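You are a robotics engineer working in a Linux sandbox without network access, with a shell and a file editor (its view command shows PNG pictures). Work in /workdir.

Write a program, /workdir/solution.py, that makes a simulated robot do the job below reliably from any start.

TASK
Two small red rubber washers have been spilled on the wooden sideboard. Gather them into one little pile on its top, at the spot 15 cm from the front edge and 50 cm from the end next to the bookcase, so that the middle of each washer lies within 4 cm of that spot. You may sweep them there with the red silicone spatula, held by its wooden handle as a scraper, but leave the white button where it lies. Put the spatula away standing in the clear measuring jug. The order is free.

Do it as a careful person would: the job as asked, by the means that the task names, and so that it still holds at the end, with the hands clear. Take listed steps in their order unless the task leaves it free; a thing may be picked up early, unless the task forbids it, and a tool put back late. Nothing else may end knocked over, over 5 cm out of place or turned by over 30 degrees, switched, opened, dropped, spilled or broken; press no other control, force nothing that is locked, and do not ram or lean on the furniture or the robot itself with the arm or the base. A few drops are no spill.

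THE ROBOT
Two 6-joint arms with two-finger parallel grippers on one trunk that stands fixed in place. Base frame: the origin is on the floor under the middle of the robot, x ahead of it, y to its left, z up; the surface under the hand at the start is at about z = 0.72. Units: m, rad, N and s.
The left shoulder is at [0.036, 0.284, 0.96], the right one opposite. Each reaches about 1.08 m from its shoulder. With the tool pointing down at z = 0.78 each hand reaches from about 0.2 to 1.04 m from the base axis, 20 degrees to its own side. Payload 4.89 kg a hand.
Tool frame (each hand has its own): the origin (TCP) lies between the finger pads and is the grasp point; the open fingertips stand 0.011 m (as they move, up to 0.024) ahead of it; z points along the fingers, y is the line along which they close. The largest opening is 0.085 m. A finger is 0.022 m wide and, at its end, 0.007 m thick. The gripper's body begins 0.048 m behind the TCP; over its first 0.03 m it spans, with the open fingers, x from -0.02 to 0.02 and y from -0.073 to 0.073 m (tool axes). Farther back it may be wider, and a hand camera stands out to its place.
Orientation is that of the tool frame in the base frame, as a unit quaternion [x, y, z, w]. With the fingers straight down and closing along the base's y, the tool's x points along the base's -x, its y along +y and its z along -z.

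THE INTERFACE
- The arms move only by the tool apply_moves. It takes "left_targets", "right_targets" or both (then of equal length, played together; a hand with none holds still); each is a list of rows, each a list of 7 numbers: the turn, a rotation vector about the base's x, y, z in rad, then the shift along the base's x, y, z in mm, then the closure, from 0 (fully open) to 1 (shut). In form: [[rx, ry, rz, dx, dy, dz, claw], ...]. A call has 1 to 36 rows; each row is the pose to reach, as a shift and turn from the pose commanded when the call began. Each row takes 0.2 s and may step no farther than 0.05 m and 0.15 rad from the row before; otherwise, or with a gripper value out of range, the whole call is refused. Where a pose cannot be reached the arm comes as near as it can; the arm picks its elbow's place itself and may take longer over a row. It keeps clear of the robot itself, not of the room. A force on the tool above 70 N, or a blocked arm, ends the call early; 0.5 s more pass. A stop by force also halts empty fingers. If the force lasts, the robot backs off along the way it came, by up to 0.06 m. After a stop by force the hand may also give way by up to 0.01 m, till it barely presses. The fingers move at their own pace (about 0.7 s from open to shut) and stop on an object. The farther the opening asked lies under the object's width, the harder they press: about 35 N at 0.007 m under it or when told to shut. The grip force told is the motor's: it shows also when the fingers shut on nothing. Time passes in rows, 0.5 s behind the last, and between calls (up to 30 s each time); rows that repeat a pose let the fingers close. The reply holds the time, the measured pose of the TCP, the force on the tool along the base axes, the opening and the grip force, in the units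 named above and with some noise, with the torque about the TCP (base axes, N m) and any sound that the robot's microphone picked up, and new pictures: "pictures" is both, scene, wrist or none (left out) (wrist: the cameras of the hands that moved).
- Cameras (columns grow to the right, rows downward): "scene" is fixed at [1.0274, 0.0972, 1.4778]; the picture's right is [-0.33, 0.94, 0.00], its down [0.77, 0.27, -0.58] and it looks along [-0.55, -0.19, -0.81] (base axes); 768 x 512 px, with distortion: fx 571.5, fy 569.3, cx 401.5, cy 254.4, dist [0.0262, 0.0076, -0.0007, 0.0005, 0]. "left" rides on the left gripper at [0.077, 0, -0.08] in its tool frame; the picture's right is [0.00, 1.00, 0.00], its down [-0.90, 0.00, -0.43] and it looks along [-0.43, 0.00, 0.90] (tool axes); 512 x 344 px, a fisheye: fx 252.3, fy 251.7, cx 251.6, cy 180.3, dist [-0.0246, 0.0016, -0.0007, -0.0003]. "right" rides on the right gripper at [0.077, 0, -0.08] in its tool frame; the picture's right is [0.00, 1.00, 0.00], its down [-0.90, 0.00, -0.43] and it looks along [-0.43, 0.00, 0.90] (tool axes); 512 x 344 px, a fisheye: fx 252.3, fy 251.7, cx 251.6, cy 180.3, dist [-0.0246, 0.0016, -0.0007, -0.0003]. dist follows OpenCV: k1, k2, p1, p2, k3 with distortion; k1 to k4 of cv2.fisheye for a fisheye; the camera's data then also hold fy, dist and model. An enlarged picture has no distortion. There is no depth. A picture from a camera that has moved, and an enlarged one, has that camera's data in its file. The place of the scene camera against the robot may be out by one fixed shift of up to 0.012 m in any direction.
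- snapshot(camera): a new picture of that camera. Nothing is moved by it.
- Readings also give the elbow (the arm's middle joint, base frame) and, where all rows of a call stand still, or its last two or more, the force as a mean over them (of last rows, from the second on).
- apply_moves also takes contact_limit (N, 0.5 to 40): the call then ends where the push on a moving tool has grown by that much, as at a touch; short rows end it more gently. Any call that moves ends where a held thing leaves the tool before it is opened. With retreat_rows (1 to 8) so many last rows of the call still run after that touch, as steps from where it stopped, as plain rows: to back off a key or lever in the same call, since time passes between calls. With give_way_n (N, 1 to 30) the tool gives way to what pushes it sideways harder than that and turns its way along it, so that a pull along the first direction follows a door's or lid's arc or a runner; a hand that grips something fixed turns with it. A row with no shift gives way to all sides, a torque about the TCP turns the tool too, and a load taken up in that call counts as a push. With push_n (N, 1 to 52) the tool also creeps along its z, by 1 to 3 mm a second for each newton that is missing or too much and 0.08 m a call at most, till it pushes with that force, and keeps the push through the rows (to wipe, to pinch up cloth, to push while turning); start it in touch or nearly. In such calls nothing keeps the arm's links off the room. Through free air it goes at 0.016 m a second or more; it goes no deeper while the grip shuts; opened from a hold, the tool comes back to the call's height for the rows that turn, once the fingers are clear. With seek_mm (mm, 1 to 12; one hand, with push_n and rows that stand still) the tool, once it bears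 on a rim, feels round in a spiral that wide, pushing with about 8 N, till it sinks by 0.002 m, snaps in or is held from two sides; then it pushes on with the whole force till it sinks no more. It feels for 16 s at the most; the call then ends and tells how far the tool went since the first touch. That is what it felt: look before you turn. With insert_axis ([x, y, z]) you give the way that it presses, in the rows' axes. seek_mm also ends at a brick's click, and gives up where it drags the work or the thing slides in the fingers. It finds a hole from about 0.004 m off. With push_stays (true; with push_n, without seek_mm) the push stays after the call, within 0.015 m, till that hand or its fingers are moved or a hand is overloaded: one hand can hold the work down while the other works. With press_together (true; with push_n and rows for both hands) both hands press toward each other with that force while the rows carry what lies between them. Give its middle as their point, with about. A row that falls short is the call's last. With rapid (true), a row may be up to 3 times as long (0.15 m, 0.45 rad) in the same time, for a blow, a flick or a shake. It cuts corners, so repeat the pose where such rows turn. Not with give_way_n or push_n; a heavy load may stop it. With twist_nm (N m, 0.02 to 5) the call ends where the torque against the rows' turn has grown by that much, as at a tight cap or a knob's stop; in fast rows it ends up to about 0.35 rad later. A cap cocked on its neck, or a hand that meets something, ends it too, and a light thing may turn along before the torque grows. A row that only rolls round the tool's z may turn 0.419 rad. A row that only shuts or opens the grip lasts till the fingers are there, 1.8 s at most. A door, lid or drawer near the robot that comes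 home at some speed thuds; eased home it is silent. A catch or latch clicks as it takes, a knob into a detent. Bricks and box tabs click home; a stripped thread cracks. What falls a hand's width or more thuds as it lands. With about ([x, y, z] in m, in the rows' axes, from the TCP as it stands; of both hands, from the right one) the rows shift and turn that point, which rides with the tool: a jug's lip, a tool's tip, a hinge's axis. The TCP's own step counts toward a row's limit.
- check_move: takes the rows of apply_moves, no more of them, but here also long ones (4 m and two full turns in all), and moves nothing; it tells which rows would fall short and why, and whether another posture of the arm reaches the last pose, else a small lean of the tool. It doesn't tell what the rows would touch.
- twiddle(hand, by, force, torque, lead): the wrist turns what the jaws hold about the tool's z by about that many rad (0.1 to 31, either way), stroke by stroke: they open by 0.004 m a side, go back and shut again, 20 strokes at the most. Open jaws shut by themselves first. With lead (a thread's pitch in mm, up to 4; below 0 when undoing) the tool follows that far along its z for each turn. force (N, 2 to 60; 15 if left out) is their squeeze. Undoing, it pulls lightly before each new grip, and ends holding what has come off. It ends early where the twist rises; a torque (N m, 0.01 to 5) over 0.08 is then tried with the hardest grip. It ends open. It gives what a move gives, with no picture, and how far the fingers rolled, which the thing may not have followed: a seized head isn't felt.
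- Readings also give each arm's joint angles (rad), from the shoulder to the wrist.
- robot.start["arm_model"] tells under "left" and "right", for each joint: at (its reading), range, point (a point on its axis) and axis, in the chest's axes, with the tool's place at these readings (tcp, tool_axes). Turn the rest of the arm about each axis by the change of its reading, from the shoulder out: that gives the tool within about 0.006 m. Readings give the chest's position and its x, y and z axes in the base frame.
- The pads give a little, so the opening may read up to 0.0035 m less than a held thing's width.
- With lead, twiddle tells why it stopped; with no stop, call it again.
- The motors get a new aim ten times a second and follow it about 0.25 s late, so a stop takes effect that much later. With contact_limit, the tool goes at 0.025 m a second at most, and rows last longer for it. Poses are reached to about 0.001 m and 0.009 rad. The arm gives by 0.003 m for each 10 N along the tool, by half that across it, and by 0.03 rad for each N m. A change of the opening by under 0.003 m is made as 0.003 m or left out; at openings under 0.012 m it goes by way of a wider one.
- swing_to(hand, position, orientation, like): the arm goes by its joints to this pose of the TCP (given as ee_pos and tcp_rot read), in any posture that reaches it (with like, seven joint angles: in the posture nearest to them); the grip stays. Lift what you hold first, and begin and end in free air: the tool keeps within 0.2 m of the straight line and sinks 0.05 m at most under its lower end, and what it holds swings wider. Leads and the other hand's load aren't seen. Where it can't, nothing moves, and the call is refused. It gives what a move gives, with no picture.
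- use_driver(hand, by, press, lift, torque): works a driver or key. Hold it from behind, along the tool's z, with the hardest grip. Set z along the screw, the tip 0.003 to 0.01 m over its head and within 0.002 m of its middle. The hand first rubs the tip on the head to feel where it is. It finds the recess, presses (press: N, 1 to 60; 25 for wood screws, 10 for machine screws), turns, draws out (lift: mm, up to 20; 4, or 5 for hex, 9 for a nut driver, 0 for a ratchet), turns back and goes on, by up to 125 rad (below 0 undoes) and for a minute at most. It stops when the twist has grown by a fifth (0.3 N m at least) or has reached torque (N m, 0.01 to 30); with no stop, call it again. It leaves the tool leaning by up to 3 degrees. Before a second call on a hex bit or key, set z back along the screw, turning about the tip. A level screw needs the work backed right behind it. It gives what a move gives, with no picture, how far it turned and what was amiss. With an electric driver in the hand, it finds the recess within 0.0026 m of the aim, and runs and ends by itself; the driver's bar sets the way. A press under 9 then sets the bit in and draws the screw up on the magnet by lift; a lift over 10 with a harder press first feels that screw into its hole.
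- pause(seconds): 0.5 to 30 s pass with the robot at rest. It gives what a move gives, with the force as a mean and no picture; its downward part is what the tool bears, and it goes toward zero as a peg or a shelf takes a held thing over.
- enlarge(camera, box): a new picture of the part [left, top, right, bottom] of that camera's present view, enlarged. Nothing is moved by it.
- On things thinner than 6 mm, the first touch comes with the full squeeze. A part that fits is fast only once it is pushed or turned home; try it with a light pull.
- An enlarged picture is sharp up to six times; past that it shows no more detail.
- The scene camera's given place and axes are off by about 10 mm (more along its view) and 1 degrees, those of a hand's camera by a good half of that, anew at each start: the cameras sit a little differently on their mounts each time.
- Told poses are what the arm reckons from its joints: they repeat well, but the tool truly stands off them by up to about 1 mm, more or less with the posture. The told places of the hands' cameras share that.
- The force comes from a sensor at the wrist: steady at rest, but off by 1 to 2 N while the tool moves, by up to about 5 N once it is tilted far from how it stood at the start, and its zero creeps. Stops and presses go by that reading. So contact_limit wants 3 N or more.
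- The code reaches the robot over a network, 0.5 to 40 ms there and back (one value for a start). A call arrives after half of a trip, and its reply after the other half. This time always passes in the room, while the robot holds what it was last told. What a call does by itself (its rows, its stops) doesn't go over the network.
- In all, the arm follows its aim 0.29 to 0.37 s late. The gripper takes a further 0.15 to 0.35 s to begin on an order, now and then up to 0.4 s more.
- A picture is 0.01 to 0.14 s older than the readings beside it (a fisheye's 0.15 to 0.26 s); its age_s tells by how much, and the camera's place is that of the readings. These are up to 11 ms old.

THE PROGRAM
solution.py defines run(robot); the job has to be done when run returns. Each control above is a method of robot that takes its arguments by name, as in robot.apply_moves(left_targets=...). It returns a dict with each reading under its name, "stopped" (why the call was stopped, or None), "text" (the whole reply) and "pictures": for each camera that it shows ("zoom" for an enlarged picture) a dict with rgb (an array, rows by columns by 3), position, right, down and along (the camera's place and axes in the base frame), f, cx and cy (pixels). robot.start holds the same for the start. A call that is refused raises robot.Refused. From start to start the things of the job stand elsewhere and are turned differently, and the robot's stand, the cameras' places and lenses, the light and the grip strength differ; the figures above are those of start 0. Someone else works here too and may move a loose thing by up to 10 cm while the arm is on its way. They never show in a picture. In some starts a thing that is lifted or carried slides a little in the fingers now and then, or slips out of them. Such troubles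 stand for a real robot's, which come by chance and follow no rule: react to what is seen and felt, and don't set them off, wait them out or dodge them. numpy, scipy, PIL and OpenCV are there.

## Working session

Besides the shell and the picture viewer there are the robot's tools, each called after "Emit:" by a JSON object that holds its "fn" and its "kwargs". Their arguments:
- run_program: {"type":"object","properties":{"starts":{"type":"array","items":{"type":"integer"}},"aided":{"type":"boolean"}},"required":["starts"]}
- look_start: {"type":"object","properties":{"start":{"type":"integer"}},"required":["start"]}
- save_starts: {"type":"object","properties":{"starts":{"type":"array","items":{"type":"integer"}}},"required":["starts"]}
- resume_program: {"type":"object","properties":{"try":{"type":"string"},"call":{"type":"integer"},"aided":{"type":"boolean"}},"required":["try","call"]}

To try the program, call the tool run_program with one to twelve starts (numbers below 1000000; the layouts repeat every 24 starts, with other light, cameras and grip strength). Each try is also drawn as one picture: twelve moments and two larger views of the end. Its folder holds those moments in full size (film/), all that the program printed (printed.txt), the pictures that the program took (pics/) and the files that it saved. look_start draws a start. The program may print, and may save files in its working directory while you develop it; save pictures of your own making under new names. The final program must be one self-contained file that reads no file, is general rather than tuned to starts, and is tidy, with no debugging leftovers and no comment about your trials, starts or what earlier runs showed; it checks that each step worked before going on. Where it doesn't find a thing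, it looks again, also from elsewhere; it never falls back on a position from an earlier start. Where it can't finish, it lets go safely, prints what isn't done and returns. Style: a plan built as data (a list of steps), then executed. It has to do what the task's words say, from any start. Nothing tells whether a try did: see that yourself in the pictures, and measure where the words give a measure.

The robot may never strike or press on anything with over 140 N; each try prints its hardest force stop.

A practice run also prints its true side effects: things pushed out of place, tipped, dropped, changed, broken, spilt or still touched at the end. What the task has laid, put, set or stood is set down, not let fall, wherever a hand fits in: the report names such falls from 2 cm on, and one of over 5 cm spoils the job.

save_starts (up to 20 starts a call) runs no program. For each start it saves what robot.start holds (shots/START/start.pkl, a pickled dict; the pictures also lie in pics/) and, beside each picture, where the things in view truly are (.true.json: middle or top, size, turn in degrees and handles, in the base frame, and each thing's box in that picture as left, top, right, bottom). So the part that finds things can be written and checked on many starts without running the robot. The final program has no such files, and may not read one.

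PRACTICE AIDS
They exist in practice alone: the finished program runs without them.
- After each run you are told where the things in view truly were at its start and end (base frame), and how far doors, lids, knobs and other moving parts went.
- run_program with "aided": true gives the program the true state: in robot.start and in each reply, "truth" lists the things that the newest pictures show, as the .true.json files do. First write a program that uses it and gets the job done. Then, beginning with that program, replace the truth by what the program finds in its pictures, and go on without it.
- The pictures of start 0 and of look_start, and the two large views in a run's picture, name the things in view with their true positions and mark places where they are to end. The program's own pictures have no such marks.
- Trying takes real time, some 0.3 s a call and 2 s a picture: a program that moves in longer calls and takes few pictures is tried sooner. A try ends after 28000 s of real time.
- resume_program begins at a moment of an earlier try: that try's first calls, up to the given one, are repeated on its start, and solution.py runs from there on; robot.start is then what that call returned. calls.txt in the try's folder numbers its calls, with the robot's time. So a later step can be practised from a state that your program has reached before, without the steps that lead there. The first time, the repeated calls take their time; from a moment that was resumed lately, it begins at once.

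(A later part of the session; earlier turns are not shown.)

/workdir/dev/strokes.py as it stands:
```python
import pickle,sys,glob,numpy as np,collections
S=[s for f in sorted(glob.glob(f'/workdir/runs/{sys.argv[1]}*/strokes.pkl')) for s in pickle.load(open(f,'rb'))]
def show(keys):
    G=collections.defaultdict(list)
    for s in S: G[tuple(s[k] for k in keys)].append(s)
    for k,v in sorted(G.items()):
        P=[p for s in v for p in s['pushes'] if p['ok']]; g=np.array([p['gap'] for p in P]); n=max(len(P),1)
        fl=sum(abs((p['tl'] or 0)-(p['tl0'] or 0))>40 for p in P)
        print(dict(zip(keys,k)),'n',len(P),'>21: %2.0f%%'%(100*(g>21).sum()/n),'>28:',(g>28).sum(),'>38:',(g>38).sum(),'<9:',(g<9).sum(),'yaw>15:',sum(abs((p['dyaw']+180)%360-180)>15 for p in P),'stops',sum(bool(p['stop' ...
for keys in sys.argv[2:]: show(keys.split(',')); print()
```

Emit:
{"fn": "run_program", "kwargs": {"starts": [27,44,47,43,57,62,63,64], "aided": true}}

```text
start 27: the program ran to its end; ended at 816 s after 403 calls; force stops 2, the hardest at 70 N; side effects: bowl scraper is still touched; picture: runs/028_start27/film.png
truly, at the start (base frame, m): tap washer middle [0.364, -0.415, 0.722], turned -102.0 degrees; teak sideboard top top [0.971, 0.019, 0.72], turned -135.0 degrees; tap washer middle [0.626, -0.173, 0.722], turned -67.0 degrees; silicone spatula middle [0.737, -0.072, 0.726], turned 133.0 degrees; water jug top [1.051, 0.141, 0.724], turned -151.0 degrees; metronome rod middle [0.486, -0.373, 0.855], turned to 0.0 degrees (shut -32.0, open 32.0); metronome middle [0.53, -0.417, 0.825], turned -135.0 degrees; coat button middle [0.667, -0.393, 0.722], turned 45.0 degrees; metronome catch middle [0.481, -0.368, 0.782], slid to 0.0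 (shut 0.0, open 0.04); top teak sideboard drawer middle [0.551, -0.306, 0.597], slid to 0.0 (shut 0.0, open 0.338)
truly, at the end (base frame, m): tap washer middle [0.364, -0.415, 0.722], turned -102.0 degrees; teak sideboard top top [0.971, 0.019, 0.72], turned -135.0 degrees; tap washer middle [0.644, -0.235, 0.722], turned -40.0 degrees; silicone spatula middle [0.678, -0.195, 0.874], turned -125.0 degrees; water jug top [1.051, 0.141, 0.724], turned -151.0 degrees; metronome rod middle [0.486, -0.373, 0.855], turned to 0.0 degrees (shut -32.0, open 32.0); coat button middle [0.667, -0.393, 0.722], turned 45.0 degrees; metronome middle [0.53, -0.417, 0.825], turned -135.0 degrees; metronome catch middle [0.481, -0.368, 0.782], slid to 0.0 (shut 0.0, open 0.04); top teak sideboard drawer middle [0.551, -0.306, 0.597], slid to 0.0 (shut 0.0, open 0.338); metronome key middle [0.476, -0.471, 0.75], turned to 0.0 degrees (shut 0.0, open 360.0); book middle [0.338, -0.687, 1.216], turned -135.0 degrees
truly, parts that move: metronome rod turns from -32 (shut) to 32 (open) degrees: 0 at the start, 0 to 0 on the way, 0 at the end; metronome catch slides from 0 (shut) to 40 (open) mm: 0 at the start, 0 to 0 on the way, 0 at the end; top teak sideboard drawer slides from 0 (shut) to 338 (open) mm: 0 at the start, 0 to 0 on the way, 0 at the end; record player tone arm turns from 0 (shut) to 44 (open) degrees: 0 at the start, 0 to 0 on the way, 0 at the end; right teak sideboard door turns from 0 (shut) to 108 (open) degrees: 0 at the start, 0 to 0 on the way, 0 at the end; middle teak sideboard drawer slides from 0 (shut) to 338 (open) mm: 0 at the start, 0 to 0 on the way, 0 at the end; metronome key turns from 0 (shut) to 360 (open) degrees: 0 at the start, 0 to 0 on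 the way, 0 at the end
Not done: the washers lie at the spot
Not done: the spatula stands in the jug
Not done: the hands are clear

start 44: the program ran to its end; ended at 602 s after 296 calls; force stops 0; side effects: bowl scraper is still touched; picture: runs/028_start44/film.png
truly, at the start (base frame, m): tap washer middle [0.505, -0.274, 0.722], turned -40.0 degrees; teak sideboard top top [0.971, 0.019, 0.72], turned -135.0 degrees; tap washer middle [0.683, -0.085, 0.722], turned -67.0 degrees; silicone spatula middle [0.782, -0.201, 0.726], turned -131.0 degrees; water jug top [1.049, 0.21, 0.724], turned 154.0 degrees; metronome rod middle [0.486, -0.373, 0.855], turned to 0.0 degrees (shut -32.0, open 32.0); metronome middle [0.53, -0.417, 0.825], turned -135.0 degrees; metronome catch middle [0.481, -0.368, 0.782], slid to 0.0 (shut 0.0, open 0.04); coat button middle [0.651, -0.41, 0.722], turned 45.0 degrees; top teak sideboard drawer middle [0.551, -0.306, 0.597], slid to 0.0 (shut 0.0, open 0.338)
truly, at the end (base frame, m): tap washer middle [0.505, -0.274, 0.722], turned -40.0 degrees; teak sideboard top top [0.971, 0.019, 0.72], turned -135.0 degrees; tap washer middle [0.682, -0.22, 0.722], turned -31.0 degrees; silicone spatula middle [0.712, -0.177, 0.874], turned -126.0 degrees; water jug top [1.049, 0.21, 0.724], turned 154.0 degrees; metronome rod middle [0.486, -0.373, 0.855], turned to 0.0 degrees (shut -32.0, open 32.0); coat button middle [0.651, -0.41, 0.722], turned 45.0 degrees; metronome middle [0.53, -0.417, 0.825], turned -135.0 degrees; metronome catch middle [0.481, -0.368, 0.782], slid to 0.0 (shut 0.0, open 0.04); top teak sideboard drawer middle [0.551, -0.306, 0.597], slid to 0.0 (shut 0.0, open 0.338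); book middle [0.338, -0.687, 1.216], turned -135.0 degrees; metronome key middle [0.476, -0.471, 0.75], turned to 0.0 degrees (shut 0.0, open 360.0)
truly, parts that move: metronome rod turns from -32 (shut) to 32 (open) degrees: 0 at the start, 0 to 0 on the way, 0 at the end; metronome catch slides from 0 (shut) to 40 (open) mm: 0 at the start, 0 to 0 on the way, 0 at the end; top teak sideboard drawer slides from 0 (shut) to 338 (open) mm: 0 at the start, 0 to 0 on the way, 0 at the end; record player tone arm turns from 0 (shut) to 44 (open) degrees: 0 at the start, 0 to 0 on the way, 0 at the end; metronome key turns from 0 (shut) to 360 (open) degrees: 0 at the start, 0 to 0 on the way, 0 at the end; middle teak sideboard drawer slides from 0 (shut) to 338 (open) mm: 0 at the start, 0 to 0 on the way, 0 at the end
Not done: the washers lie at the spot
Not done: the spatula stands in the jug
Not done: the hands are clear

start 47: the program ran to its end; ended at 402 s after 204 calls; force stops 0; side effects: bowl scraper is still touched; picture: runs/028_start47/film.png
truly, at the start (base frame, m): tap washer middle [0.549, -0.229, 0.722], turned 45.0 degrees; teak sideboard top top [1.042, 0.09, 0.72], turned -135.0 degrees; tap washer middle [0.762, -0.016, 0.722], turned 45.0 degrees; silicone spatula middle [0.714, -0.093, 0.726], turned 130.0 degrees; water jug top [0.934, 0.153, 0.724], turned 34.0 degrees; metronome rod middle [0.557, -0.303, 0.855], turned to 0.0 degrees (shut -32.0, open 32.0); metronome middle [0.601, -0.347, 0.825], turned -135.0 degrees; metronome catch middle [0.551, -0.297, 0.782], slid to 0.0 (shut 0.0, open 0.04); coat button middle [0.747, -0.313, 0.722], turned 45.0 degrees; metronome key middle [0.547, -0.401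, 0.75], turned to 0.0 degrees (shut 0.0, open 360.0); top teak sideboard drawer middle [0.622, -0.236, 0.597], slid to 0.0 (shut 0.0, open 0.338); measuring jug middle [0.946, 0.161, 0.792], turned 34.0 degrees
truly, at the end (base frame, m): tap washer middle [0.549, -0.229, 0.722], turned 45.0 degrees; teak sideboard top top [1.042, 0.09, 0.72], turned -135.0 degrees; tap washer middle [0.862, -0.054, 0.722], turned 100.0 degrees; silicone spatula middle [0.811, -0.087, 0.873], turned 36.0 degrees; water jug top [0.934, 0.153, 0.724], turned 34.0 degrees; coat button middle [0.747, -0.313, 0.722], turned 45.0 degrees; metronome rod middle [0.557, -0.303, 0.855], turned to 0.0 degrees (shut -32.0, open 32.0); measuring jug middle [0.946, 0.161, 0.792], turned 34.0 degrees; book middle [0.434, -0.602, 1.221], turned -135.0 degrees; metronome middle [0.601, -0.347, 0.825], turned -135.0 degrees; metronome catch middle [0.551, -0.297, 0.782], slid to 0.0 (shut 0.0, open 0.04); book middle [0.409, -0.616, 1.216], turned -135.0 degrees; book middle [0.399, -0.639, 1.215], turned -135.0 degrees; book middle [0.381, -0.65, 1.219], turned -135.0 degrees; book middle [0.368, -0.67, 1.21], turned -135.0 degrees; top teak sideboard drawer middle [0.622, -0.236, 0.597], slid to 0.0 (shut 0.0, open 0.338)
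truly, parts that move: metronome rod turns from -32 (shut) to 32 (open) degrees: 0 at the start, 0 to 0 on the way, 0 at the end; metronome catch slides from 0 (shut) to 40 (open) mm: 0 at the start, 0 to 0 on the way, 0 at the end; metronome key turns from 0 (shut) to 360 (open) degrees: 0 at the start, 0 to 0 on the way, 0 at the end; top teak sideboard drawer slides from 0 (shut) to 338 (open) mm: 0 at the start, 0 to 0 on the way, 0 at the end; middle teak sideboard drawer slides from 0 (shut) to 338 (open) mm: 0 at the start, 0 to 0 on the way, 0 at the end
Not done: the washers lie at the spot
Not done: the spatula stands in the jug
Not done: the hands are clear

start 43: the program ran to its end; ended at 327 s after 159 calls; force stops 0; side effects: bowl scraper is still touched; picture: runs/028_start43/film.png
truly, at the start (base frame, m): tap washer middle [0.522, -0.236, 0.722], turned -63.0 degrees; teak sideboard top top [1.006, 0.054, 0.72], turned -135.0 degrees; tap washer middle [0.765, 0.004, 0.722], turned 67.0 degrees; silicone spatula middle [0.94, 0.139, 0.726], turned -56.0 degrees; metronome rod middle [0.522, -0.338, 0.855], turned to 0.0 degrees (shut -32.0, open 32.0); metronome middle [0.566, -0.382, 0.825], turned -135.0 degrees; metronome catch middle [0.516, -0.332, 0.782], slid to 0.0 (shut 0.0, open 0.04); coat button middle [0.826, -0.235, 0.722], turned 45.0 degrees; top teak sideboard drawer middle [0.587, -0.271, 0.597], slid to 0.0 (shut 0.0, open 0.338); measuring jug middle [1.08, 0.238, 0.792], turned -16.0 degrees
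truly, at the end (base frame, m): tap washer middle [0.522, -0.236, 0.722], turned -63.0 degrees; teak sideboard top top [1.006, 0.054, 0.72], turned -135.0 degrees; tap washer middle [0.869, -0.045, 0.722], turned 63.0 degrees; silicone spatula middle [0.822, -0.076, 0.874], turned 37.0 degrees; coat button middle [0.826, -0.235, 0.722], turned 45.0 degrees; metronome rod middle [0.522, -0.338, 0.855], turned to 0.0 degrees (shut -32.0, open 32.0); book middle [0.374, -0.651, 1.216], turned -135.0 degrees; metronome middle [0.566, -0.382, 0.825], turned -135.0 degrees; metronome catch middle [0.516, -0.332, 0.782], slid to 0.0 (shut 0.0, open 0.04); book middle [0.364, -0.675, 1.215], turned -135.0 degrees; book middle [0.346, -0.685, 1.219], turned -135.0 degrees
truly, parts that move: metronome rod turns from -32 (shut) to 32 (open) degrees: 0 at the start, 0 to 0 on the way, 0 at the end; metronome catch slides from 0 (shut) to 40 (open) mm: 0 at the start, 0 to 0 on the way, 0 at the end; top teak sideboard drawer slides from 0 (shut) to 338 (open) mm: 0 at the start, 0 to 0 on the way, 0 at the end; record player tone arm turns from 0 (shut) to 44 (open) degrees: 0 at the start, 0 to 0 on the way, 0 at the end; metronome key turns from 0 (shut) to 360 (open) degrees: 0 at the start, 0 to 0 on the way, 0 at the end; right teak sideboard door turns from 0 (shut) to 108 (open) degrees: 0 at the start, 0 to 0 on the way, 0 at the end
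Trying to experiment: the spatula slipped out of the fingers.
Not done: the washers lie at the spot
Not done: the spatula stands in the jug
Not done: the hands are clear

start 57: the program ran to its end; ended at 816 s after 385 calls; force stops 1, the hardest at 70 N; side effects: bowl scraper is still touched; picture: runs/028_start57/film.png
truly, at the start (base frame, m): tap washer middle [0.568, -0.223, 0.722], turned -143.0 degrees; teak sideboard top top [0.971, 0.019, 0.72], turned -135.0 degrees; tap washer middle [0.661, -0.114, 0.722], turned -45.0 degrees; silicone spatula middle [0.89, -0.106, 0.726], turned 119.0 degrees; water jug top [1.058, 0.117, 0.724], turned -109.0 degrees; metronome rod middle [0.486, -0.373, 0.855], turned to 0.0 degrees (shut -32.0, open 32.0); metronome catch middle [0.481, -0.368, 0.782], slid to 0.0 (shut 0.0, open 0.04); metronome middle [0.53, -0.417, 0.825], turned -135.0 degrees; metronome key middle [0.476, -0.471, 0.75], turned to 0.0 degrees (shut 0.0, open 360.0); coat button middle [0.786, -0.275, 0.722], turned 45.0 degrees; top teak sideboard drawer middle [0.551, -0.306, 0.597], slid to 0.0 (shut 0.0, open 0.338)
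truly, at the end (base frame, m): tap washer middle [0.568, -0.223, 0.722], turned -143.0 degrees; teak sideboard top top [0.971, 0.019, 0.72], turned -135.0 degrees; tap washer middle [0.723, -0.091, 0.722], turned -48.0 degrees; silicone spatula middle [0.705, -0.128, 0.875], turned 40.0 degrees; water jug top [1.058, 0.117, 0.724], turned -109.0 degrees; coat button middle [0.786, -0.275, 0.722], turned 45.0 degrees; metronome rod middle [0.486, -0.373, 0.855], turned to 0.0 degrees (shut -32.0, open 32.0); metronome catch middle [0.481, -0.368, 0.782], slid to 0.0 (shut 0.0, open 0.04); metronome middle [0.53, -0.417, 0.825], turned -135.0 degrees; top teak sideboard drawer middle [0.551, -0.306, 0.597], slid to 0.0 (shut 0.0, open 0.338); book middle [0.338, -0.687, 1.216], turned -135.0 degrees
truly, parts that move: metronome rod turns from -32 (shut) to 32 (open) degrees: 0 at the start, 0 to 0 on the way, 0 at the end; metronome catch slides from 0 (shut) to 40 (open) mm: 0 at the start, 0 to 0 on the way, 0 at the end; metronome key turns from 0 (shut) to 360 (open) degrees: 0 at the start, 0 to 0 on the way, 0 at the end; top teak sideboard drawer slides from 0 (shut) to 338 (open) mm: 0 at the start, 0 to 0 on the way, 0 at the end; record player tone arm turns from 0 (shut) to 44 (open) degrees: 0 at the start, 0 to 0 on the way, 0 at the end; right teak sideboard door turns from 0 (shut) to 108 (open) degrees: 0 at the start, 0 to 0 on the way, 0 at the end
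Not done: the washers lie at the spot
Not done: the spatula stands in the jug
Not done: the hands are clear

start 62: the program ran to its end; ended at 810 s after 388 calls; force stops 0; side effects: bowl scraper is still touched; picture: runs/028_start62/film.png
truly, at the start (base frame, m): tap washer middle [0.503, -0.272, 0.722], turned -38.0 degrees; teak sideboard top top [0.971, 0.019, 0.72], turned -135.0 degrees; tap washer middle [0.786, -0.013, 0.722], turned 21.0 degrees; silicone spatula middle [0.912, 0.007, 0.726], turned 135.0 degrees; water jug top [0.919, 0.186, 0.724], turned 52.0 degrees; metronome rod middle [0.486, -0.373, 0.855], turned to 0.0 degrees (shut -32.0, open 32.0); metronome middle [0.53, -0.417, 0.825], turned -135.0 degrees; metronome catch middle [0.481, -0.368, 0.782], slid to 0.0 (shut 0.0, open 0.04); measuring jug middle [0.928, 0.197, 0.792], turned 52.0 degrees; metronome key middle [0.476, -0.471, 0.75], turned to 0.0 degrees (shut 0.0, open 360.0); coat button middle [0.771, -0.29, 0.722], turned 45.0 degrees; top teak sideboard drawer middle [0.551, -0.306, 0.597], slid to 0.0 (shut 0.0, open 0.338)
truly, at the end (base frame, m): tap washer middle [0.503, -0.272, 0.722], turned -38.0 degrees; teak sideboard top top [0.971, 0.019, 0.72], turned -135.0 degrees; tap washer middle [0.725, -0.11, 0.722], turned -10.0 degrees; silicone spatula middle [0.736, -0.106, 0.877], turned 52.0 degrees; water jug top [0.919, 0.186, 0.724], turned 52.0 degrees; coat button middle [0.771, -0.29, 0.722], turned 45.0 degrees; metronome rod middle [0.486, -0.373, 0.855], turned to 0.0 degrees (shut -32.0, open 32.0); metronome catch middle [0.481, -0.368, 0.782], slid to 0.0 (shut 0.0, open 0.04); metronome middle [0.53, -0.417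, 0.825], turned -135.0 degrees; measuring jug middle [0.928, 0.197, 0.792], turned 52.0 degrees; book middle [0.338, -0.687, 1.216], turned -135.0 degrees; top teak sideboard drawer middle [0.551, -0.306, 0.597], slid to 0.0 (shut 0.0, open 0.338)
truly, parts that move: metronome rod turns from -32 (shut) to 32 (open) degrees: 0 at the start, 0 to 0 on the way, 0 at the end; metronome catch slides from 0 (shut) to 40 (open) mm: 0 at the start, 0 to 0 on the way, 0 at the end; metronome key turns from 0 (shut) to 360 (open) degrees: 0 at the start, 0 to 0 on the way, 0 at the end; top teak sideboard drawer slides from 0 (shut) to 338 (open) mm: 0 at the start, 0 to 0 on the way, 0 at the end; record player tone arm turns from 0 (shut) to 44 (open) degrees: 0 at the start, 0 to 0 on the way, 0 at the end; right teak sideboard door turns from 0 (shut) to 108 (open) degrees: 0 at the start, 0 to 0 on the way, 0 at the end; middle teak sideboard drawer slides from 0 (shut) to 338 (open) mm: 0 at the start, 0 to 0 on the way, 0 at the end
Trying to experiment: slip.
Trying to experiment: the spatula slipped out of the fingers.
Trying to take the spatula by its handle: the spatula slipped out of the fingers.
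Trying to experiment: slip.
Not done: the washers lie at the spot
Not done: the spatula stands in the jug
Not done: the hands are clear

start 63: the program ran to its end; ended at 806 s after 401 calls; force stops 0; side effects: bowl scraper is still touched; picture: runs/028_start63/film.png
truly, at the start (base frame, m): tap washer middle [0.558, -0.193, 0.722], turned -141.0 degrees; teak sideboard top top [0.935, -0.016, 0.72], turned -135.0 degrees; tap washer middle [0.809, 0.058, 0.722], turned 106.0 degrees; silicone spatula middle [0.739, -0.08, 0.726], turned -44.0 degrees; metronome rod middle [0.451, -0.409, 0.855], turned to 0.0 degrees (shut -32.0, open 32.0); metronome catch middle [0.445, -0.403, 0.782], slid to 0.0 (shut 0.0, open 0.04); metronome middle [0.495, -0.453, 0.825], turned -135.0 degrees; coat button middle [0.688, -0.373, 0.722], turned 45.0 degrees; metronome key middle [0.441, -0.507, 0.75], turned to 0.0 degrees (shut 0.0, open 360.0); top teak sideboard drawer middle [0.516, -0.342, 0.597], slid to 0.0 (shut 0.0, open 0.338)
truly, at the end (base frame, m): tap washer middle [0.702, -0.118, 0.722], turned 174.0 degrees; teak sideboard top top [0.935, -0.016, 0.72], turned -135.0 degrees; tap washer middle [0.809, 0.058, 0.722], turned 106.0 degrees; silicone spatula middle [0.709, -0.115, 0.877], turned 46.0 degrees; measuring jug middle [0.994, -0.019, 0.792], turned -66.0 degrees; coat button middle [0.688, -0.373, 0.722], turned 45.0 degrees; metronome rod middle [0.451, -0.409, 0.855], turned to 0.0 degrees (shut -32.0, open 32.0); metronome catch middle [0.445, -0.403, 0.782], slid to 0.0 (shut 0.0, open 0.04); metronome middle [0.495, -0.453, 0.825], turned -135.0 degrees
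truly, parts that move: metronome rod turns from -32 (shut) to 32 (open) degrees: 0 at the start, 0 to 0 on the way, 0 at the end; metronome catch slides from 0 (shut) to 40 (open) mm: 0 at the start, 0 to 0 on the way, 0 at the end; metronome key turns from 0 (shut) to 360 (open) degrees: 0 at the start, 0 to 0 on the way, 0 at the end; top teak sideboard drawer slides from 0 (shut) to 338 (open) mm: 0 at the start, 0 to 0 on the way, 0 at the end; record player tone arm turns from 0 (shut) to 44 (open) degrees: 0 at the start, 0 to 0 on the way, 0 at the end; right teak sideboard door turns from 0 (shut) to 108 (open) degrees: 0 at the start, 0 to 0 on the way, 0 at the end
Not done: the washers lie at the spot
Not done: the spatula stands in the jug
Not done: the hands are clear

start 64: the program ran to its end; ended at 575 s after 270 calls; force stops 0; side effects: bowl scraper is still touched; picture: runs/028_start64/film.png
truly, at the start (base frame, m): tap washer middle [0.554, -0.24, 0.722], turned -114.0 degrees; teak sideboard top top [0.936, -0.016, 0.72], turned -135.0 degrees; tap washer middle [0.62, -0.145, 0.722], turned 108.0 degrees; silicone spatula middle [0.76, -0.145, 0.726], turned 135.0 degrees; water jug top [0.828, -0.04, 0.724], turned -28.0 degrees; metronome rod middle [0.45, -0.403, 0.855], turned to 0.7 degrees (shut -32.0, open 32.0); metronome middle [0.495, -0.446, 0.825], turned -135.0 degrees; metronome catch middle [0.446, -0.397, 0.782], slid to 0.0002 (shut 0.0, open 0.04); metronome key middle [0.441, -0.5, 0.75], turned to -0.0 degrees (shut 0.0, open 360.0); coat button middle [0.619, -0.442, 0.722], turned 45.0 degrees; measuring jug middle [0.841, -0.047, 0.792], turned -28.0 degrees; top teak sideboard drawer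 middle [0.516, -0.341, 0.597], slid to 0.0 (shut 0.0, open 0.338)
truly, at the end (base frame, m): tap washer middle [0.78, -0.116, 0.722], turned -133.0 degrees; teak sideboard top top [0.936, -0.016, 0.72], turned -135.0 degrees; tap washer middle [0.589, -0.299, 0.722], turned 130.0 degrees; silicone spatula middle [0.74, -0.14, 0.874], turned 27.0 degrees; water jug top [0.828, -0.04, 0.724], turned -28.0 degrees; measuring jug middle [0.841, -0.047, 0.792], turned -28.0 degrees; metronome rod middle [0.45, -0.403, 0.855], turned to 0.7 degrees (shut -32.0, open 32.0); coat button middle [0.619, -0.442, 0.722], turned 45.0 degrees; metronome middle [0.495, -0.446, 0.825], turned -135.0 degrees; metronome catch middle [0.446, -0.397, 0.782], slid to 0.0002 (shut 0.0, open 0.04)
truly, parts that move: metronome rod turns from -32 (shut) to 32 (open) degrees: 0.7 at the start, 0.7 to 0.7 on the way, 0.7 at the end; metronome catch slides from 0 (shut) to 40 (open) mm: 0.2 at the start, 0.2 to 0.2 on the way, 0.2 at the end; metronome key turns from 0 (shut) to 360 (open) degrees: -0 at the start, -0 to -0 on the way, -0 at the end; top teak sideboard drawer slides from 0 (shut) to 338 (open) mm: 0 at the start, 0 to 0 on the way, 0 at the end; record player tone arm turns from 0 (shut) to 44 (open) degrees: 0 at the start, 0 to 0 on the way, 0 at the end; right teak sideboard door turns from 0 (shut) to 108 (open) degrees: 0 at the start, 0 to 0 on the way, 0 at the end
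Trying to take the spatula by its handle: the spatula slipped out of the fingers.
Trying to take the spatula by its handle: the spatula slipped out of the fingers.
Not done: the washers lie at the spot
Not done: the spatula stands in the jug
Not done: the hands are clear
```

```bash
cd /workdir; python dev/strokes.py 028 tilt,clear tilt,speed speed tilt,face
```

```text
{'tilt': -3, 'clear': 0.7} n 73 >21:  0% >28: 0 >38: 0 <9: 34 yaw>15: 0 stops 0 piv 2.5 FLIPS 0
{'tilt': -3, 'clear': 1.1} n 81 >21:  0% >28: 0 >38: 0 <9: 42 yaw>15: 0 stops 3 piv 2.5 FLIPS 0
{'tilt': -3, 'clear': 1.5} n 76 >21:  0% >28: 0 >38: 0 <9: 42 yaw>15: 2 stops 1 piv 2.6 FLIPS 0
{'tilt': 4, 'clear': 0.7} n 117 >21:  5% >28: 0 >38: 0 <9: 2 yaw>15: 0 stops 1 piv 1.4 FLIPS 0
{'tilt': 4, 'clear': 1.1} n 117 >21:  6% >28: 3 >38: 0 <9: 29 yaw>15: 0 stops 0 piv 2.3 FLIPS 0
{'tilt': 4, 'clear': 1.5} n 99 >21:  5% >28: 0 >38: 0 <9: 25 yaw>15: 0 stops 0 piv 2.2 FLIPS 0
{'tilt': 11, 'clear': 0.7} n 121 >21: 16% >28: 2 >38: 0 <9: 1 yaw>15: 0 stops 0 piv 0.3 FLIPS 0
{'tilt': 11, 'clear': 1.1} n 130 >21: 22% >28: 2 >38: 0 <9: 4 yaw>15: 0 stops 1 piv 0.7 FLIPS 0
{'tilt': 11, 'clear': 1.5} n 116 >21: 15% >28: 2 >38: 0 <9: 7 yaw>15: 0 stops 3 piv 1.3 FLIPS 0

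{'tilt': -3, 'speed': 12.5} n 101 >21:  0% >28: 0 >38: 0 <9: 54 yaw>15: 0 stops 3 piv 2.6 FLIPS 0
{'tilt': -3, 'speed': 25} n 129 >21:  0% >28: 0 >38: 0 <9: 64 yaw>15: 2 stops 1 piv 2.5 FLIPS 0
{'tilt': 4, 'speed': 12.5} n 193 >21:  6% >28: 3 >38: 0 <9: 34 yaw>15: 0 stops 0 piv 1.9 FLIPS 0
{'tilt': 4, 'speed': 25} n 140 >21:  4% >28: 0 >38: 0 <9: 22 yaw>15: 0 stops 1 piv 2.1 FLIPS 0
{'tilt': 11, 'speed': 12.5} n 185 >21: 22% >28: 4 >38: 0 <9: 4 yaw>15: 0 stops 2 piv 0.7 FLIPS 0
{'tilt': 11, 'speed': 25} n 182 >21: 13% >28: 2 >38: 0 <9: 8 yaw>15: 0 stops 2 piv 0.9 FLIPS 0

{'speed': 12.5} n 479 >21: 11% >28: 7 >38: 0 <9: 92 yaw>15: 0 stops 5 piv 1.7 FLIPS 0
{'speed': 25} n 451 >21:  7% >28: 2 >38: 0 <9: 94 yaw>15: 2 stops 4 piv 1.8 FLIPS 0

{'tilt': -3, 'face': -1} n 50 >21:  0% >28: 0 >38: 0 <9: 21 yaw>15: 1 stops 2 piv 3.0 FLIPS 0
{'tilt': -3, 'face': 1} n 180 >21:  0% >28: 0 >38: 0 <9: 97 yaw>15: 1 stops 2 piv 2.4 FLIPS 0
{'tilt': 4, 'face': -1} n 119 >21: 11% >28: 3 >38: 0 <9: 7 yaw>15: 0 stops 0 piv 1.7 FLIPS 0
{'tilt': 4, 'face': 1} n 214 >21:  2% >28: 0 >38: 0 <9: 49 yaw>15: 0 stops 1 piv 2.1 FLIPS 0
{'tilt': 11, 'face': -1} n 22 >21: 14% >28: 0 >38: 0 <9: 0 yaw>15: 0 stops 0 piv 0.4 FLIPS 0
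{'tilt': 11, 'face': 1} n 345 >21: 18% >28: 6 >38: 0 <9: 12 yaw>15: 0 stops 4 piv 0.8 FLIPS 0
```

```bash
cd /workdir; sed -n 1,12p src_v2/p6_sweep.py; cat dev/ed.py; cat src/p2_vision.py
```

```text
# ---------------------------------------------------------------------------- sweeping

# The blade skims just over the top with its tip ahead, like a scraper. A stroke may be made in
# several styles: the blade's tilt, the face that pushes, and how far behind the washer it comes down.
Style = namedtuple('Style', 'tilt face behind cost')
STYLES = [Style(np.radians(tilt), face, behind, tilt_cost + face_cost + behind_cost)
          for tilt, tilt_cost in ((11, 0), (5, 0.05), (0, 0.14), (-8, 0.18))
          for face, face_cost in ((1, 0), (-1, 0.08))
          for behind, behind_cost in ((0.028, 0), (0.021, 0.05))]
SKIM, BLADE_HOVER, LONGEST_PUSH, BLADE_TO_WASHER, WASHERS_APART = 0.0007, 0.022, 0.1, 0.014, 0.026

Stroke = namedtuple('Stroke', 'cost style blade target')
import re
def sub(path, old, new, count=1):
    s=open(path).read(); assert s.count(old)>=1,(path,old[:60]); open(path,'w').write(s.replace(old,new,count))
def between(path, a, b, new):
    s=open(path).read(); i=s.index(a); j=s.index(b,i) if b else len(s); open(path,'w').write(s[:i]+new+s[j:])
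# ---------------------------------------------------------------------------- pictures

# Weights on the logarithms of red, green and blue; none but LIGHT depends on the brightness.
RED = np.array([1.0, -2.0, 1.0])
GREY = np.array([-1.0, 0.0, 1.0])
GREEN = np.array([-1.0, 1.0, 0.0])
LIGHT = np.full(3, 1 / 3)
WHITE = 0.5 * GREY + 0.5 * LIGHT


def mean_seen(values, axis=None, least=1):
    """The mean of the values that were seen, with at least so many counted."""
    return np.nansum(values, axis) / np.maximum(np.isfinite(values).sum(axis), least)


def smooth(image, kernel):
    """The image averaged under a kernel; NaN where less than half of that was seen."""
    kernel = (kernel / kernel.sum()).astype(np.float32)
    seen = cv2.filter2D(np.isfinite(image).astype(np.float32), -1, kernel)
    total = cv2.filter2D(np.nan_to_num(image).astype(np.float32), -1, kernel)
    return np.where(seen > 0.5, total / np.maximum(seen, 0.5), np.nan)


def ring(inner, outer, cell):
    """A kernel that covers the cells between two radii."""
    span = np.arange(-int(outer / cell), int(outer / cell) + 1) * cell
    radius = np.hypot(span[:, None], span)
    return ((radius >= inner) & (radius <= outer)).astype(np.float32)


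def peaks(image, floor, apart, most):
    """Indices of the highest local maxima above the floor."""
    image = np.nan_to_num(image, nan=-np.inf)
    found = np.argwhere((image == ndimage.maximum_filter(image, apart)) & (image > floor))
    return [tuple(index) for index in sorted(found, key=lambda i: -image[tuple(i)])[:most]]


def climb(score, start, steps, halvings):
    """Pattern search for the parameters with the highest score; gives them and that score."""
    moves = np.array(sorted(itertools.product((-1, 0, 1), repeat=len(steps)), key=np.count_nonzero))
    best = np.asarray(start, float)
    for halving in range(halvings + 1):
        for _ in range(8):
            trials = best + moves * np.multiply(steps, 0.5 ** halving)
            scores = score(trials)
            best = trials[np.argmax(scores)]
            if np.argmax(scores) == 0:
                break
    return best, scores.max()


class View:
    """One picture in logarithmic colour, with the robot's own body blanked out."""

    def __init__(self, camera, picture, errors, body):
        self.camera, self.picture, self.errors = camera, picture, errors
        self.fisheye = picture.get('model') == 'fisheye'
        rgb = cv2.GaussianBlur(picture['rgb'].astype(np.float32), (0, 0), 0.6)
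        self.colour = np.log(rgb + 5)
        self.colour[self._blanked(body)] = np.nan

    def _blanked(self, body):
        mask = np.zeros(self.colour.shape[:2], np.uint8)
        sight = body[:, :3] - self.position
        distance = np.linalg.norm(sight, axis=1)
        ahead = (sight @ self.picture['along'] > 0.01) & (distance > body[:, 3] + 0.02)
        circle = heading(np.linspace(0, 2 * np.pi, 14, endpoint=False))
        for ball, direction in zip(body[ahead], unit(sight[ahead])):
            rim = carry(pose_of(ball[:3], self.picture['right'], direction), 1.2 * ball[3] * circle)
            pixels = self.project(rim)
            pixels = pixels[np.isfinite(pixels[:, 0])].astype(np.int32)
            if len(pixels) > 2:
                cv2.fillConvexPoly(mask, cv2.convexHull(pixels), 1)
        if self.fisheye:
            rows, columns = np.indices(mask.shape)
            off_centre = np.hypot(columns - self.picture['cx'], rows - self.picture['cy'])
            mask[off_centre > 0.99 * self.picture['f']] = 1
        return mask > 0

    def frame(self, error=None):
        """The camera's place and axes, corrected by its mounting error (a turn and a shift)."""
        error = self.errors[self.camera] if error is None else error
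        axes = np.column_stack([self.picture[name] for name in ('right', 'down', 'along')])
        return (self.picture['position'] + axes @ error[3:],
                axes @ Rotation.from_rotvec(error[:3]).as_matrix())

    @property
    def position(self):
        return self.frame()[0]

    def project(self, points, error=None):
        position, axes = self.frame(error)
        x, y, z = np.moveaxis((points - position) @ axes, -1, 0)
        k = self.picture['dist']
        if self.fisheye:
            radius = np.hypot(x, y) + 1e-12
            angle = np.arctan2(radius, z)
            scale = np.where(angle < 1.5, angle * np.polyval([*k[::-1], 1], angle ** 2) / radius, np.nan)
            a, b = x * scale, y * scale
        else:
            z = np.where(z > 0.4 * np.hypot(x, y), z, np.nan)
            x, y = x / z, y / z
            square = x * x + y * y
            scale = np.polyval([k[4], k[1], k[0], 1], square)
            a = x * scale + 2 * k[2] * x * y + k[3] * (square + 2 * x * x)
            b = y * scale + 2 * k[3] * x * y + k[2] * (square + 2 * y * y)
        return np.stack([self.picture['cx'] + self.picture['f'] * a,
                         self.picture['cy'] + self.picture['fy'] * b], -1)

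    def colour_at(self, pixels):
        """The colour at these pixels; NaN where it is blanked or outside the picture."""
        flat = np.nan_to_num(pixels, nan=-9).astype(np.float32).reshape(-1, pixels.shape[-2], 2)
        colour = cv2.remap(self.colour, flat, None, cv2.INTER_LINEAR, borderValue=(np.nan,) * 3)
        return colour.reshape(pixels.shape[:-1] + (3,))

    def sample(self, points):
        return self.colour_at(self.project(points))

    def grain(self, point):
        """About how much of the top one pixel covers at this point."""
        sight = self.position - point
        return np.linalg.norm(sight) ** 1.5 / np.sqrt(max(sight[2], 0.02)) / self.picture['f']

    def contrast(self, outline, weights, width):
        """Inside minus outside at each point of closed outline(s), within so many pixels of it."""
        pixels = self.project(outline)
        tangent = np.roll(pixels, -1, -2) - np.roll(pixels, 1, -2)
        normal = tangent[..., ::-1] * [1, -1] / (np.linalg.norm(tangent, axis=-1, keepdims=True) + 1e-9)
        middle = mean_seen(pixels, -2)[..., None, :]
        normal *= np.sign(np.nansum(normal * (pixels - middle), (-1, -2), keepdims=True))
        steps = [self.colour_at(pixels - offset * normal) - self.colour_at(pixels + offset * normal)
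                 for offset in width * np.array([1 / 3, 2 / 3, 1])]
        return np.sum(np.mean(steps, 0) * weights, -1)


def top_cells(board, cell, height=0.0, border=0.0):
    """A grid of points over the part of the top that the arms can reach."""
    return board.at(np.arange(-border, 1.25, cell)[:, None],
                    np.arange(-border, board.depth + border, cell), height)


def wood_colour(view, board):
    """The colour of the bare top in this view."""
    colour = view.sample(top_cells(board, 0.01)).reshape(-1, 3)
    brown = colour[colour @ GREEN < -0.2]
    return np.median(brown, 0) if len(brown) else np.full(3, np.nan)


# ---------------------------------------------------------------------------- finding the sideboard

def rough_sideboard(views):
    """The top's bearing and back edge, from where brown wood meets the pale wall."""
    angles, distances = np.radians(np.arange(-80, 81.0)), np.arange(0.5, 1.4, 0.008)
    across, votes = np.arange(-1.3, 1.3, 0.02), np.zeros((len(angles), len(distances)))
    for row, backward in zip(votes, heading(angles)):
        cells = Sideboard([0, 0, TOP_Z], backward, 0).at(across, distances[:, None])
        for view in views:
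            green = view.sample(cells) @ GREEN
            meets = (green[:-4] < -0.22) & (green[4:] > -0.1)
            row[2:-2] += meets.sum(1)
    votes = ndimage.uniform_filter(votes, 3)
    best = np.unravel_index(np.argmax(votes), votes.shape)
    if votes[best] < 15:
        raise Setback('the sideboard was not found')
    backward, depth = heading(angles[best[0]]), 0.45
    return Sideboard(TOP_Z * UP + (distances[best[1]] - depth) * backward, backward, depth)


def edge_strength(views, lines, normal, width):
    """For each line of points, how clearly the colour steps across it in all the views."""
    total = 0
    for view in views:
        step = view.sample(lines + width * normal) - view.sample(lines - width * normal)
        near = np.array([view.grain(point) < 0.004 for point in lines[len(lines) // 2]])
        step = np.clip(step, -0.25, 0.25) * near[:, None]
        total = total + np.sqrt(np.linalg.norm(np.nansum(step, -2), axis=-1) / step.shape[-2])
    return total


def find_end(views, board):
    """The board with its corner moved to the end on the robot's right, by the bookcase.

    That is the one edge that runs across the whole depth of the top in every view.
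    """
    offsets = np.arange(-0.7, 0.5, 0.001)
    lines = board.at(offsets[:, None], np.linspace(0.03, board.depth - 0.03, 50))
    strength = 0
    for view in views:
        step = view.sample(lines + 0.004 * board.along) - view.sample(lines - 0.004 * board.along)
        size = ndimage.maximum_filter1d(np.nan_to_num(np.linalg.norm(step, axis=-1)), 9, 0)
        throughout = np.percentile(size, 25, 1)
        throughout = np.clip(throughout - ndimage.median_filter(throughout, 81), 0, 0.2)
        strength = strength + ndimage.gaussian_filter1d(throughout, 12 if view.fisheye else 25)
    if strength.max() < 0.08:
        raise Setback('the end of the sideboard was not found')
    return Sideboard(board.at(offsets[np.argmax(strength)], 0), board.backward, board.depth)


def fit_edges(views, board):
    """The board turned to its back edge, and moved to its front edge and its end."""
    u = np.linspace(0.05, 1.0, 120)

    def back(trials):
        lines = board.at(u, board.depth + trials[:, :1] + trials[:, 1:] * (u - 0.5))
        return sum(edge_strength(views, lines, board.backward, width) for width in (0.002, 0.006))

    starts = np.column_stack(grid(np.arange(-0.04, 0.04, 0.004), np.arange(-0.06, 0.06, 0.01)))
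    (offset, slope), _ = climb(back, starts[np.argmax(back(starts))], (0.002, 0.005), 3)
    backward = unit(board.backward - slope * board.along)
    rear = Sideboard(board.at(0, board.depth + offset - 0.5 * slope), backward, 0)
    depths = np.arange(0.36, 0.54, 0.0005)
    depth = depths[np.argmax(edge_strength(views, rear.at(u, -depths[:, None]), backward, 0.002))]
    ends = np.arange(-0.03, 0.03, 0.0005)
    lines = rear.at(ends[:, None], -np.linspace(0.02, depth - 0.02, 60))
    end = ends[np.argmax(edge_strength(views, lines, rear.along, 0.002))]
    return Sideboard(rear.at(end, -depth), backward, depth)


# ---------------------------------------------------------------------------- finding the things

def find_discs(view, board, weights, border=0.0):
    """Washer-sized round things that stand out from the top in this colour, clearest first."""
    cell = 0.002
    cells = top_cells(board, cell, WASHER_HEIGHT / 2, border + 0.02)
    image = view.sample(cells) @ weights
    response = smooth(image, ring(0.005, 0.011, cell)) - smooth(image, ring(0.014, 0.019, cell))
    circle = heading(np.linspace(0, 2 * np.pi, 24, endpoint=False))
    found = []
    for index in peaks(response, 0.15, 9, 12):
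        def score(shifts, centre=cells[index]):
            middles = centre + np.pad(shifts, ((0, 0), (0, 1)))
            rims = middles[:, None] + WASHER_RADIUS * circle
            return mean_seen(np.clip(view.contrast(rims, weights, 2.0), 0, 0.8), -1, 20)

        place = cells[index] + np.append(climb(score, (0, 0), (0.001, 0.001), 3)[0], 0)
        inner, outer = (view.sample(place + radius * circle) @ weights for radius in (0.0085, 0.017))
        if (np.isfinite(inner).all() and np.isfinite(outer).mean() > 0.7
                and board.inset(place) > -border and view.grain(place) < 0.005):
            clearness = np.percentile(inner, 15) - np.nanpercentile(outer, 75)
            if clearness > 0.15:
                found.append((clearness, place))
    return [place for _, place in sorted(found, key=lambda item: -item[0])]


def find_blade(view, board, border=0.0):
    """The middle of the blade where it lies on the top, or None."""
    cell = 0.002
    cells = top_cells(board, cell, SPATULA_THICKNESS / 2, border + 0.03)
    red = (view.sample(cells) - wood_colour(view, board)) @ RED
    solid = cv2.morphologyEx((red > 0.35).astype(np.uint8), cv2.MORPH_OPEN,
                             ring(0, 0.016, cell).astype(np.uint8))
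    labels, count = ndimage.label(solid)
    blobs = [labels == label for label in range(1, count + 1)]
    blobs = [blob for blob in blobs
             if 0.002 < blob.sum() * cell ** 2 < 0.009 and np.median(red[blob]) > 0.55]
    return cells[max(blobs, key=lambda blob: red[blob].mean())].mean(0) if blobs else None


def spatula_outline():
    """The outline in the spatula's frame, and for each of its points whether it is the blade's."""
    corners = np.array([(0, 0), (0.014, 0.0013), (0.0245, 0.0045), (0.027, 0.009), (0.027, 0.077),
                        (0.013, 0.102), (0.0075, 0.105), (0.009, 0.258), (0.005, 0.265), (0, 0.266)])
    run = np.append(0, np.cumsum(np.linalg.norm(np.diff(corners, axis=0), axis=1)))
    stations = np.arange(0.002, run[-1], 0.004)
    y, s = (np.interp(stations, run, column) for column in corners.T)
    y, s = np.append(y, -y[::-1]), np.append(s, s[::-1])
    return np.column_stack([0 * y, y, -s]), s < BLADE_LENGTH


def spatula_match(views, poses, width, handle=True):
    """How well the spatula's outline at these poses fits the pictures, from 0 to 1."""
    outline, blade = spatula_outline()
    weights = np.where(blade[:, None], RED / 0.7, (LIGHT - 0.3 * RED) / 0.4)
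    used = blade | handle
    fits = np.stack([np.clip(view.contrast(carry(poses, outline), weights, width), -0.2, 1)[..., used]
                     for view in views])
    return mean_seen(fits, (0, -1), 0.7 * used.sum())


def lying(middle, angle):
    """Pose(s) of the spatula flat on the top with its blade's middle here, pointing this way."""
    tip = level(middle + BLADE_MIDDLE * heading(angle)) + (TOP_Z + SPATULA_THICKNESS / 2) * UP
    return pose_of(tip, UP, heading(angle))


def find_spatula(views, board, last=None):
    """The spatula's pose where it lies on the top, or None; its last pose is tried too."""
    middles = [find_blade(view, board) for view in views]
    if last is not None:
        middles.append(last[:3, 3] - BLADE_MIDDLE * last[:3, 2])
    found = []
    for middle in middles:
        if middle is None or any(gap(middle, seen) < 0.01 for _, _, seen in found):
            continue
        angles = np.radians(np.arange(0, 360, 2.0))
        best = np.append(middle[:2], angles[np.argmax(spatula_match(views, lying(middle, angles), 6))])
        for width, step in ((5, 0.004), (2, 0.001)):
            best, match = climb(lambda trials: spatula_match(views, lying(trials, trials[:, 2]), width),
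                                best, (step, step, 8 * step), 2)
        found.append((match, lying(best, best[2]), middle))
    match, pose, _ = max(found, key=lambda item: item[0], default=(0, None, None))
    return pose if match > 0.35 else None


def hold_of(angle, length, aside=0.0):
    """Pose(s) of the spatula in the tool frame, pinched so far from its tip and swung by this angle."""
    angle, length, aside = np.broadcast_arrays(angle, length, aside)
    axis = np.stack([np.sin(angle), aside / length, np.cos(angle)], -1)
    face = np.stack([np.cos(angle), 0 * angle, -np.sin(angle)], -1)
    return pose_of(PAD_MIDDLE + length[..., None] * axis, face, axis)


def held_length(hold):
    return np.linalg.norm(hold[:3, 3] - PAD_MIDDLE)


def find_hold(view, tool, length):
    """The held spatula's pose in the tool frame, from the blade's outline, or None.

    The picture tells little about the length, which is kept unless another one fits clearly better.
    """
    def score(trials, width):
        match = spatula_match([view], tool @ hold_of(*trials.T), width, handle=False)
        return match - 8 * np.abs(trials[:, 1] - length)

    starts = np.column_stack(grid(np.radians(np.arange(-30, 90, 1.5)), length, np.arange(-2, 3) * 0.005))
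    best = starts[np.argmax(score(starts, 6))]
    best, match = climb(lambda trials: score(trials, 2), best, (0.01, 0.008, 0.002), 4)
    return hold_of(*best) if match > 0.25 else None


def silhouette(view, corners):
    """Points all round the outline that a convex body with these corners shows to the camera."""
    facing = pose_of(view.position, view.picture['right'], corners.mean(0) - view.position)
    seen = carry(np.linalg.inv(facing), corners)
    hull = cv2.convexHull((seen[:, :2] / seen[:, 2:]).astype(np.float32), returnPoints=False).ravel()
    loop = corners[np.append(hull, hull[0])]
    run = np.append(0, np.cumsum(np.linalg.norm(np.diff(loop, axis=0), axis=1)))
    stations = np.linspace(0, run[-1], 90, endpoint=False)
    return np.column_stack([np.interp(stations, run, column) for column in loop.T])


Solid = namedtuple('Solid', 'corners weights core')
Solid.__doc__ = """A convex thing: its corners round its foot's middle, the colour in which it stands
out (scaled to about 1), and (height, radius) of some discs that lie inside it."""


def jug_corners(height):
    """Points round the jug's foot, and round its wall at this height."""
    circle = heading(np.linspace(0, 2 * np.pi, 36, endpoint=False))
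    radius = np.interp(height, (0, JUG_HEIGHT), (JUG_FOOT_RADIUS, JUG_RIM_RADIUS))
    return np.vstack([JUG_FOOT_RADIUS * circle, radius * circle + height * UP])


def jug_solid():
    """The part with the water in it, which shows better than the clear wall above it."""
    return Solid(jug_corners(JUG_WATER), GREY / 0.25, ((0.02, 0.04), (0.05, 0.04), (0.10, 0.04)))


def metronome_solid(board):
    square = np.array([(1, 1, 0), (1, -1, 0), (-1, -1, 0), (-1, 1, 0)]) @ board.axes
    corners = np.vstack([METRONOME_HALF_FOOT * square, METRONOME_HALF_TOP * square + METRONOME_HEIGHT * UP])
    return Solid(corners, -LIGHT / 0.5, ((0.01, 0.045), (0.07, 0.035), (0.14, 0.02)))


def fit_solid(views, solid, foot, stages=((7, 0.008), (3, 0.002))):
    """The foot's place near this one where the outline fits best, and how well, from 0 to 1."""
    match = 0
    for width, step in stages:
        outlines = [silhouette(view, foot + solid.corners) for view in views]

        def score(shifts):
            shifts = np.pad(shifts, ((0, 0), (0, 1)))[:, None]
            fits = [np.clip(view.contrast(outline + shifts, solid.weights, width), -0.3, 1)
                    for view, outline in zip(views, outlines)]
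            return mean_seen(np.stack(fits), (0, -1), 70)

        shift, match = climb(score, (0, 0), (step, step), 2)
        foot = foot + np.append(shift, 0)
    return foot, match


def find_solid(views, board, solid, near=None):
    """The best place for the thing on the top, or near this place, and how well it fits there."""
    cell, layers = 0.006, []
    for view in views:
        wood = wood_colour(view, board)
        for height, radius in solid.core:
            colour = (view.sample(top_cells(board, cell, height)) - wood) @ solid.weights
            layers.append(smooth(np.clip(colour, -1, 2), ring(0, radius, cell)))
    cells = top_cells(board, cell)
    filled = mean_seen(np.sqrt(np.maximum(layers, 0)), 0, len(solid.core))
    filled[board.inset(cells) < 0.035] = 0
    if near is not None:
        filled[gap(cells, near) > MOVED_AT_MOST] = 0
    fits = [fit_solid(views, solid, cells[index]) for index in peaks(filled, 0.3, 11, 6)]
    return max(fits, key=lambda fit: fit[1], default=(None, 0))


def jug_handle_line(foot, angle):
    """Points down the middle of the jug's handle when it points this way."""
    radius = np.array([0.072, 0.085, 0.097, 0.100, 0.100, 0.100, 0.100])
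    height = np.array([0.125, 0.125, 0.118, 0.100, 0.080, 0.062, 0.045])
    return foot + radius[:, None] * heading(angle)[..., None, :] + height[:, None] * UP


def find_jug_handle(views, foot):
    """The way that the jug's handle points, or None where the pictures don't tell."""
    angles = np.radians(np.arange(0, 360, 3.0))
    lines, body, standing_out = jug_handle_line(foot, angles), jug_corners(JUG_HEIGHT) + foot, []
    for view in views:
        rim = view.project(silhouette(view, body))
        rim = cv2.convexHull(np.nan_to_num(rim).astype(np.float32))
        pixels = view.project(lines)
        free = [[cv2.pointPolygonTest(rim, tuple(p), True) < -2 for p in line] for line in pixels.tolist()]
        grey = np.where(free, view.colour_at(pixels) @ GREY, np.nan)
        beside = np.fmax(np.roll(grey, 4, 0), np.roll(grey, -4, 0))
        standing_out.append(np.clip(grey - beside, -0.05, 0.15))
    score = ndimage.uniform_filter1d(mean_seen(np.stack(standing_out), (0, -1), 10), 3, mode='wrap')
    best = np.argmax(score)
    others = score[np.cos(angles - angles[best]) < 0.9]
    return angles[best] if score[best] > max(0.025, 1.6 * others.max()) else None


def red_in_jug(view, board, foot):
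    """How red the reddest part of the jug's inside looks, or NaN where the view doesn't show it."""
    radius, angle, height = grid((0, 0.012, 0.024), np.radians(np.arange(0, 360, 30)), (0.02, 0.05, 0.08))
    inside = view.sample(foot + radius[:, None] * heading(angle) + height[:, None] * UP)
    red = (inside - wood_colour(view, board)) @ RED
    return np.nanpercentile(red, 85) if np.isfinite(red).mean() > 0.7 else np.nan


def cluster(sightings, radius):
    """Groups of (view, place) sightings that lie together, the largest group first."""
    groups = []
    for view, place in sorted(sightings, key=lambda item: item[0].grain(item[1])):
        for group in groups:
            if gap(group[0][1], place) < radius and all(view is not other for other, _ in group):
                group.append((view, place))
                break
        else:
            groups.append([(view, place)])
    return sorted(groups, key=len, reverse=True)


def calibrate(views, board, errors):
    """Work out the cameras' mounting errors from the washers, the button and the blade."""
    def marks(view):
        blade = find_blade(view, board, 0.02)
        return {'washer': find_discs(view, board, RED, 0.02), 'button': find_discs(view, board, WHITE),
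                'blade': [] if blade is None else [blade]}

    seen = {view: marks(view) for view in views}
    near = [view for view in views if view.camera != 'scene']
    tracks = []
    for kind in ('washer', 'button', 'blade'):
        groups = cluster([(view, place) for view in near for place in seen[view][kind]], 0.03)
        tracks += [(kind, group) for group in groups if len(group) > 2]
    if not tracks:
        raise Setback('too little was seen to calibrate the cameras')
    for view in set(views) - set(near):
        pairs = [(group, place, place - group[0][1]) for kind, group in tracks for place in seen[view][kind]
                 if gap(place, group[0][1]) < 0.08]
        agreeing = [[pair for pair in pairs if gap(pair[2], shift) < 0.022] for _, _, shift in pairs]
        for group, place, _ in max(agreeing, key=len, default=[]):
            group.append((view, place))
    sightings = [(index, view, view.project(place), 1.5 if kind == 'blade' else 0.4)
                 for index, (kind, group) in enumerate(tracks) for view, place in group]
    heights = [group[0][1][2] for _, group in tracks]
    spread = np.concatenate([np.repeat((0.015, 0.012) if camera == 'scene' else (0.008, 0.005), 3)
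                             for camera in errors])

    def residuals(values):
        trial = dict(zip(errors, values[:len(spread)].reshape(-1, 6)))
        places = np.column_stack([values[len(spread):].reshape(-1, 2), heights])
        misses = [(view.project(places[index], trial[view.camera]) - pixel) / noise
                  for index, view, pixel, noise in sightings]
        return np.concatenate(misses + [values[:len(spread)] / spread])

    values = np.concatenate(list(errors.values()) + [group[0][1][:2] for _, group in tracks])
    for loss in ('soft_l1', 'cauchy'):
        values = least_squares(residuals, values, loss=loss, f_scale=2.0, x_scale=0.01).x
    errors.update(zip(list(errors), values[:len(spread)].reshape(-1, 6)))
```

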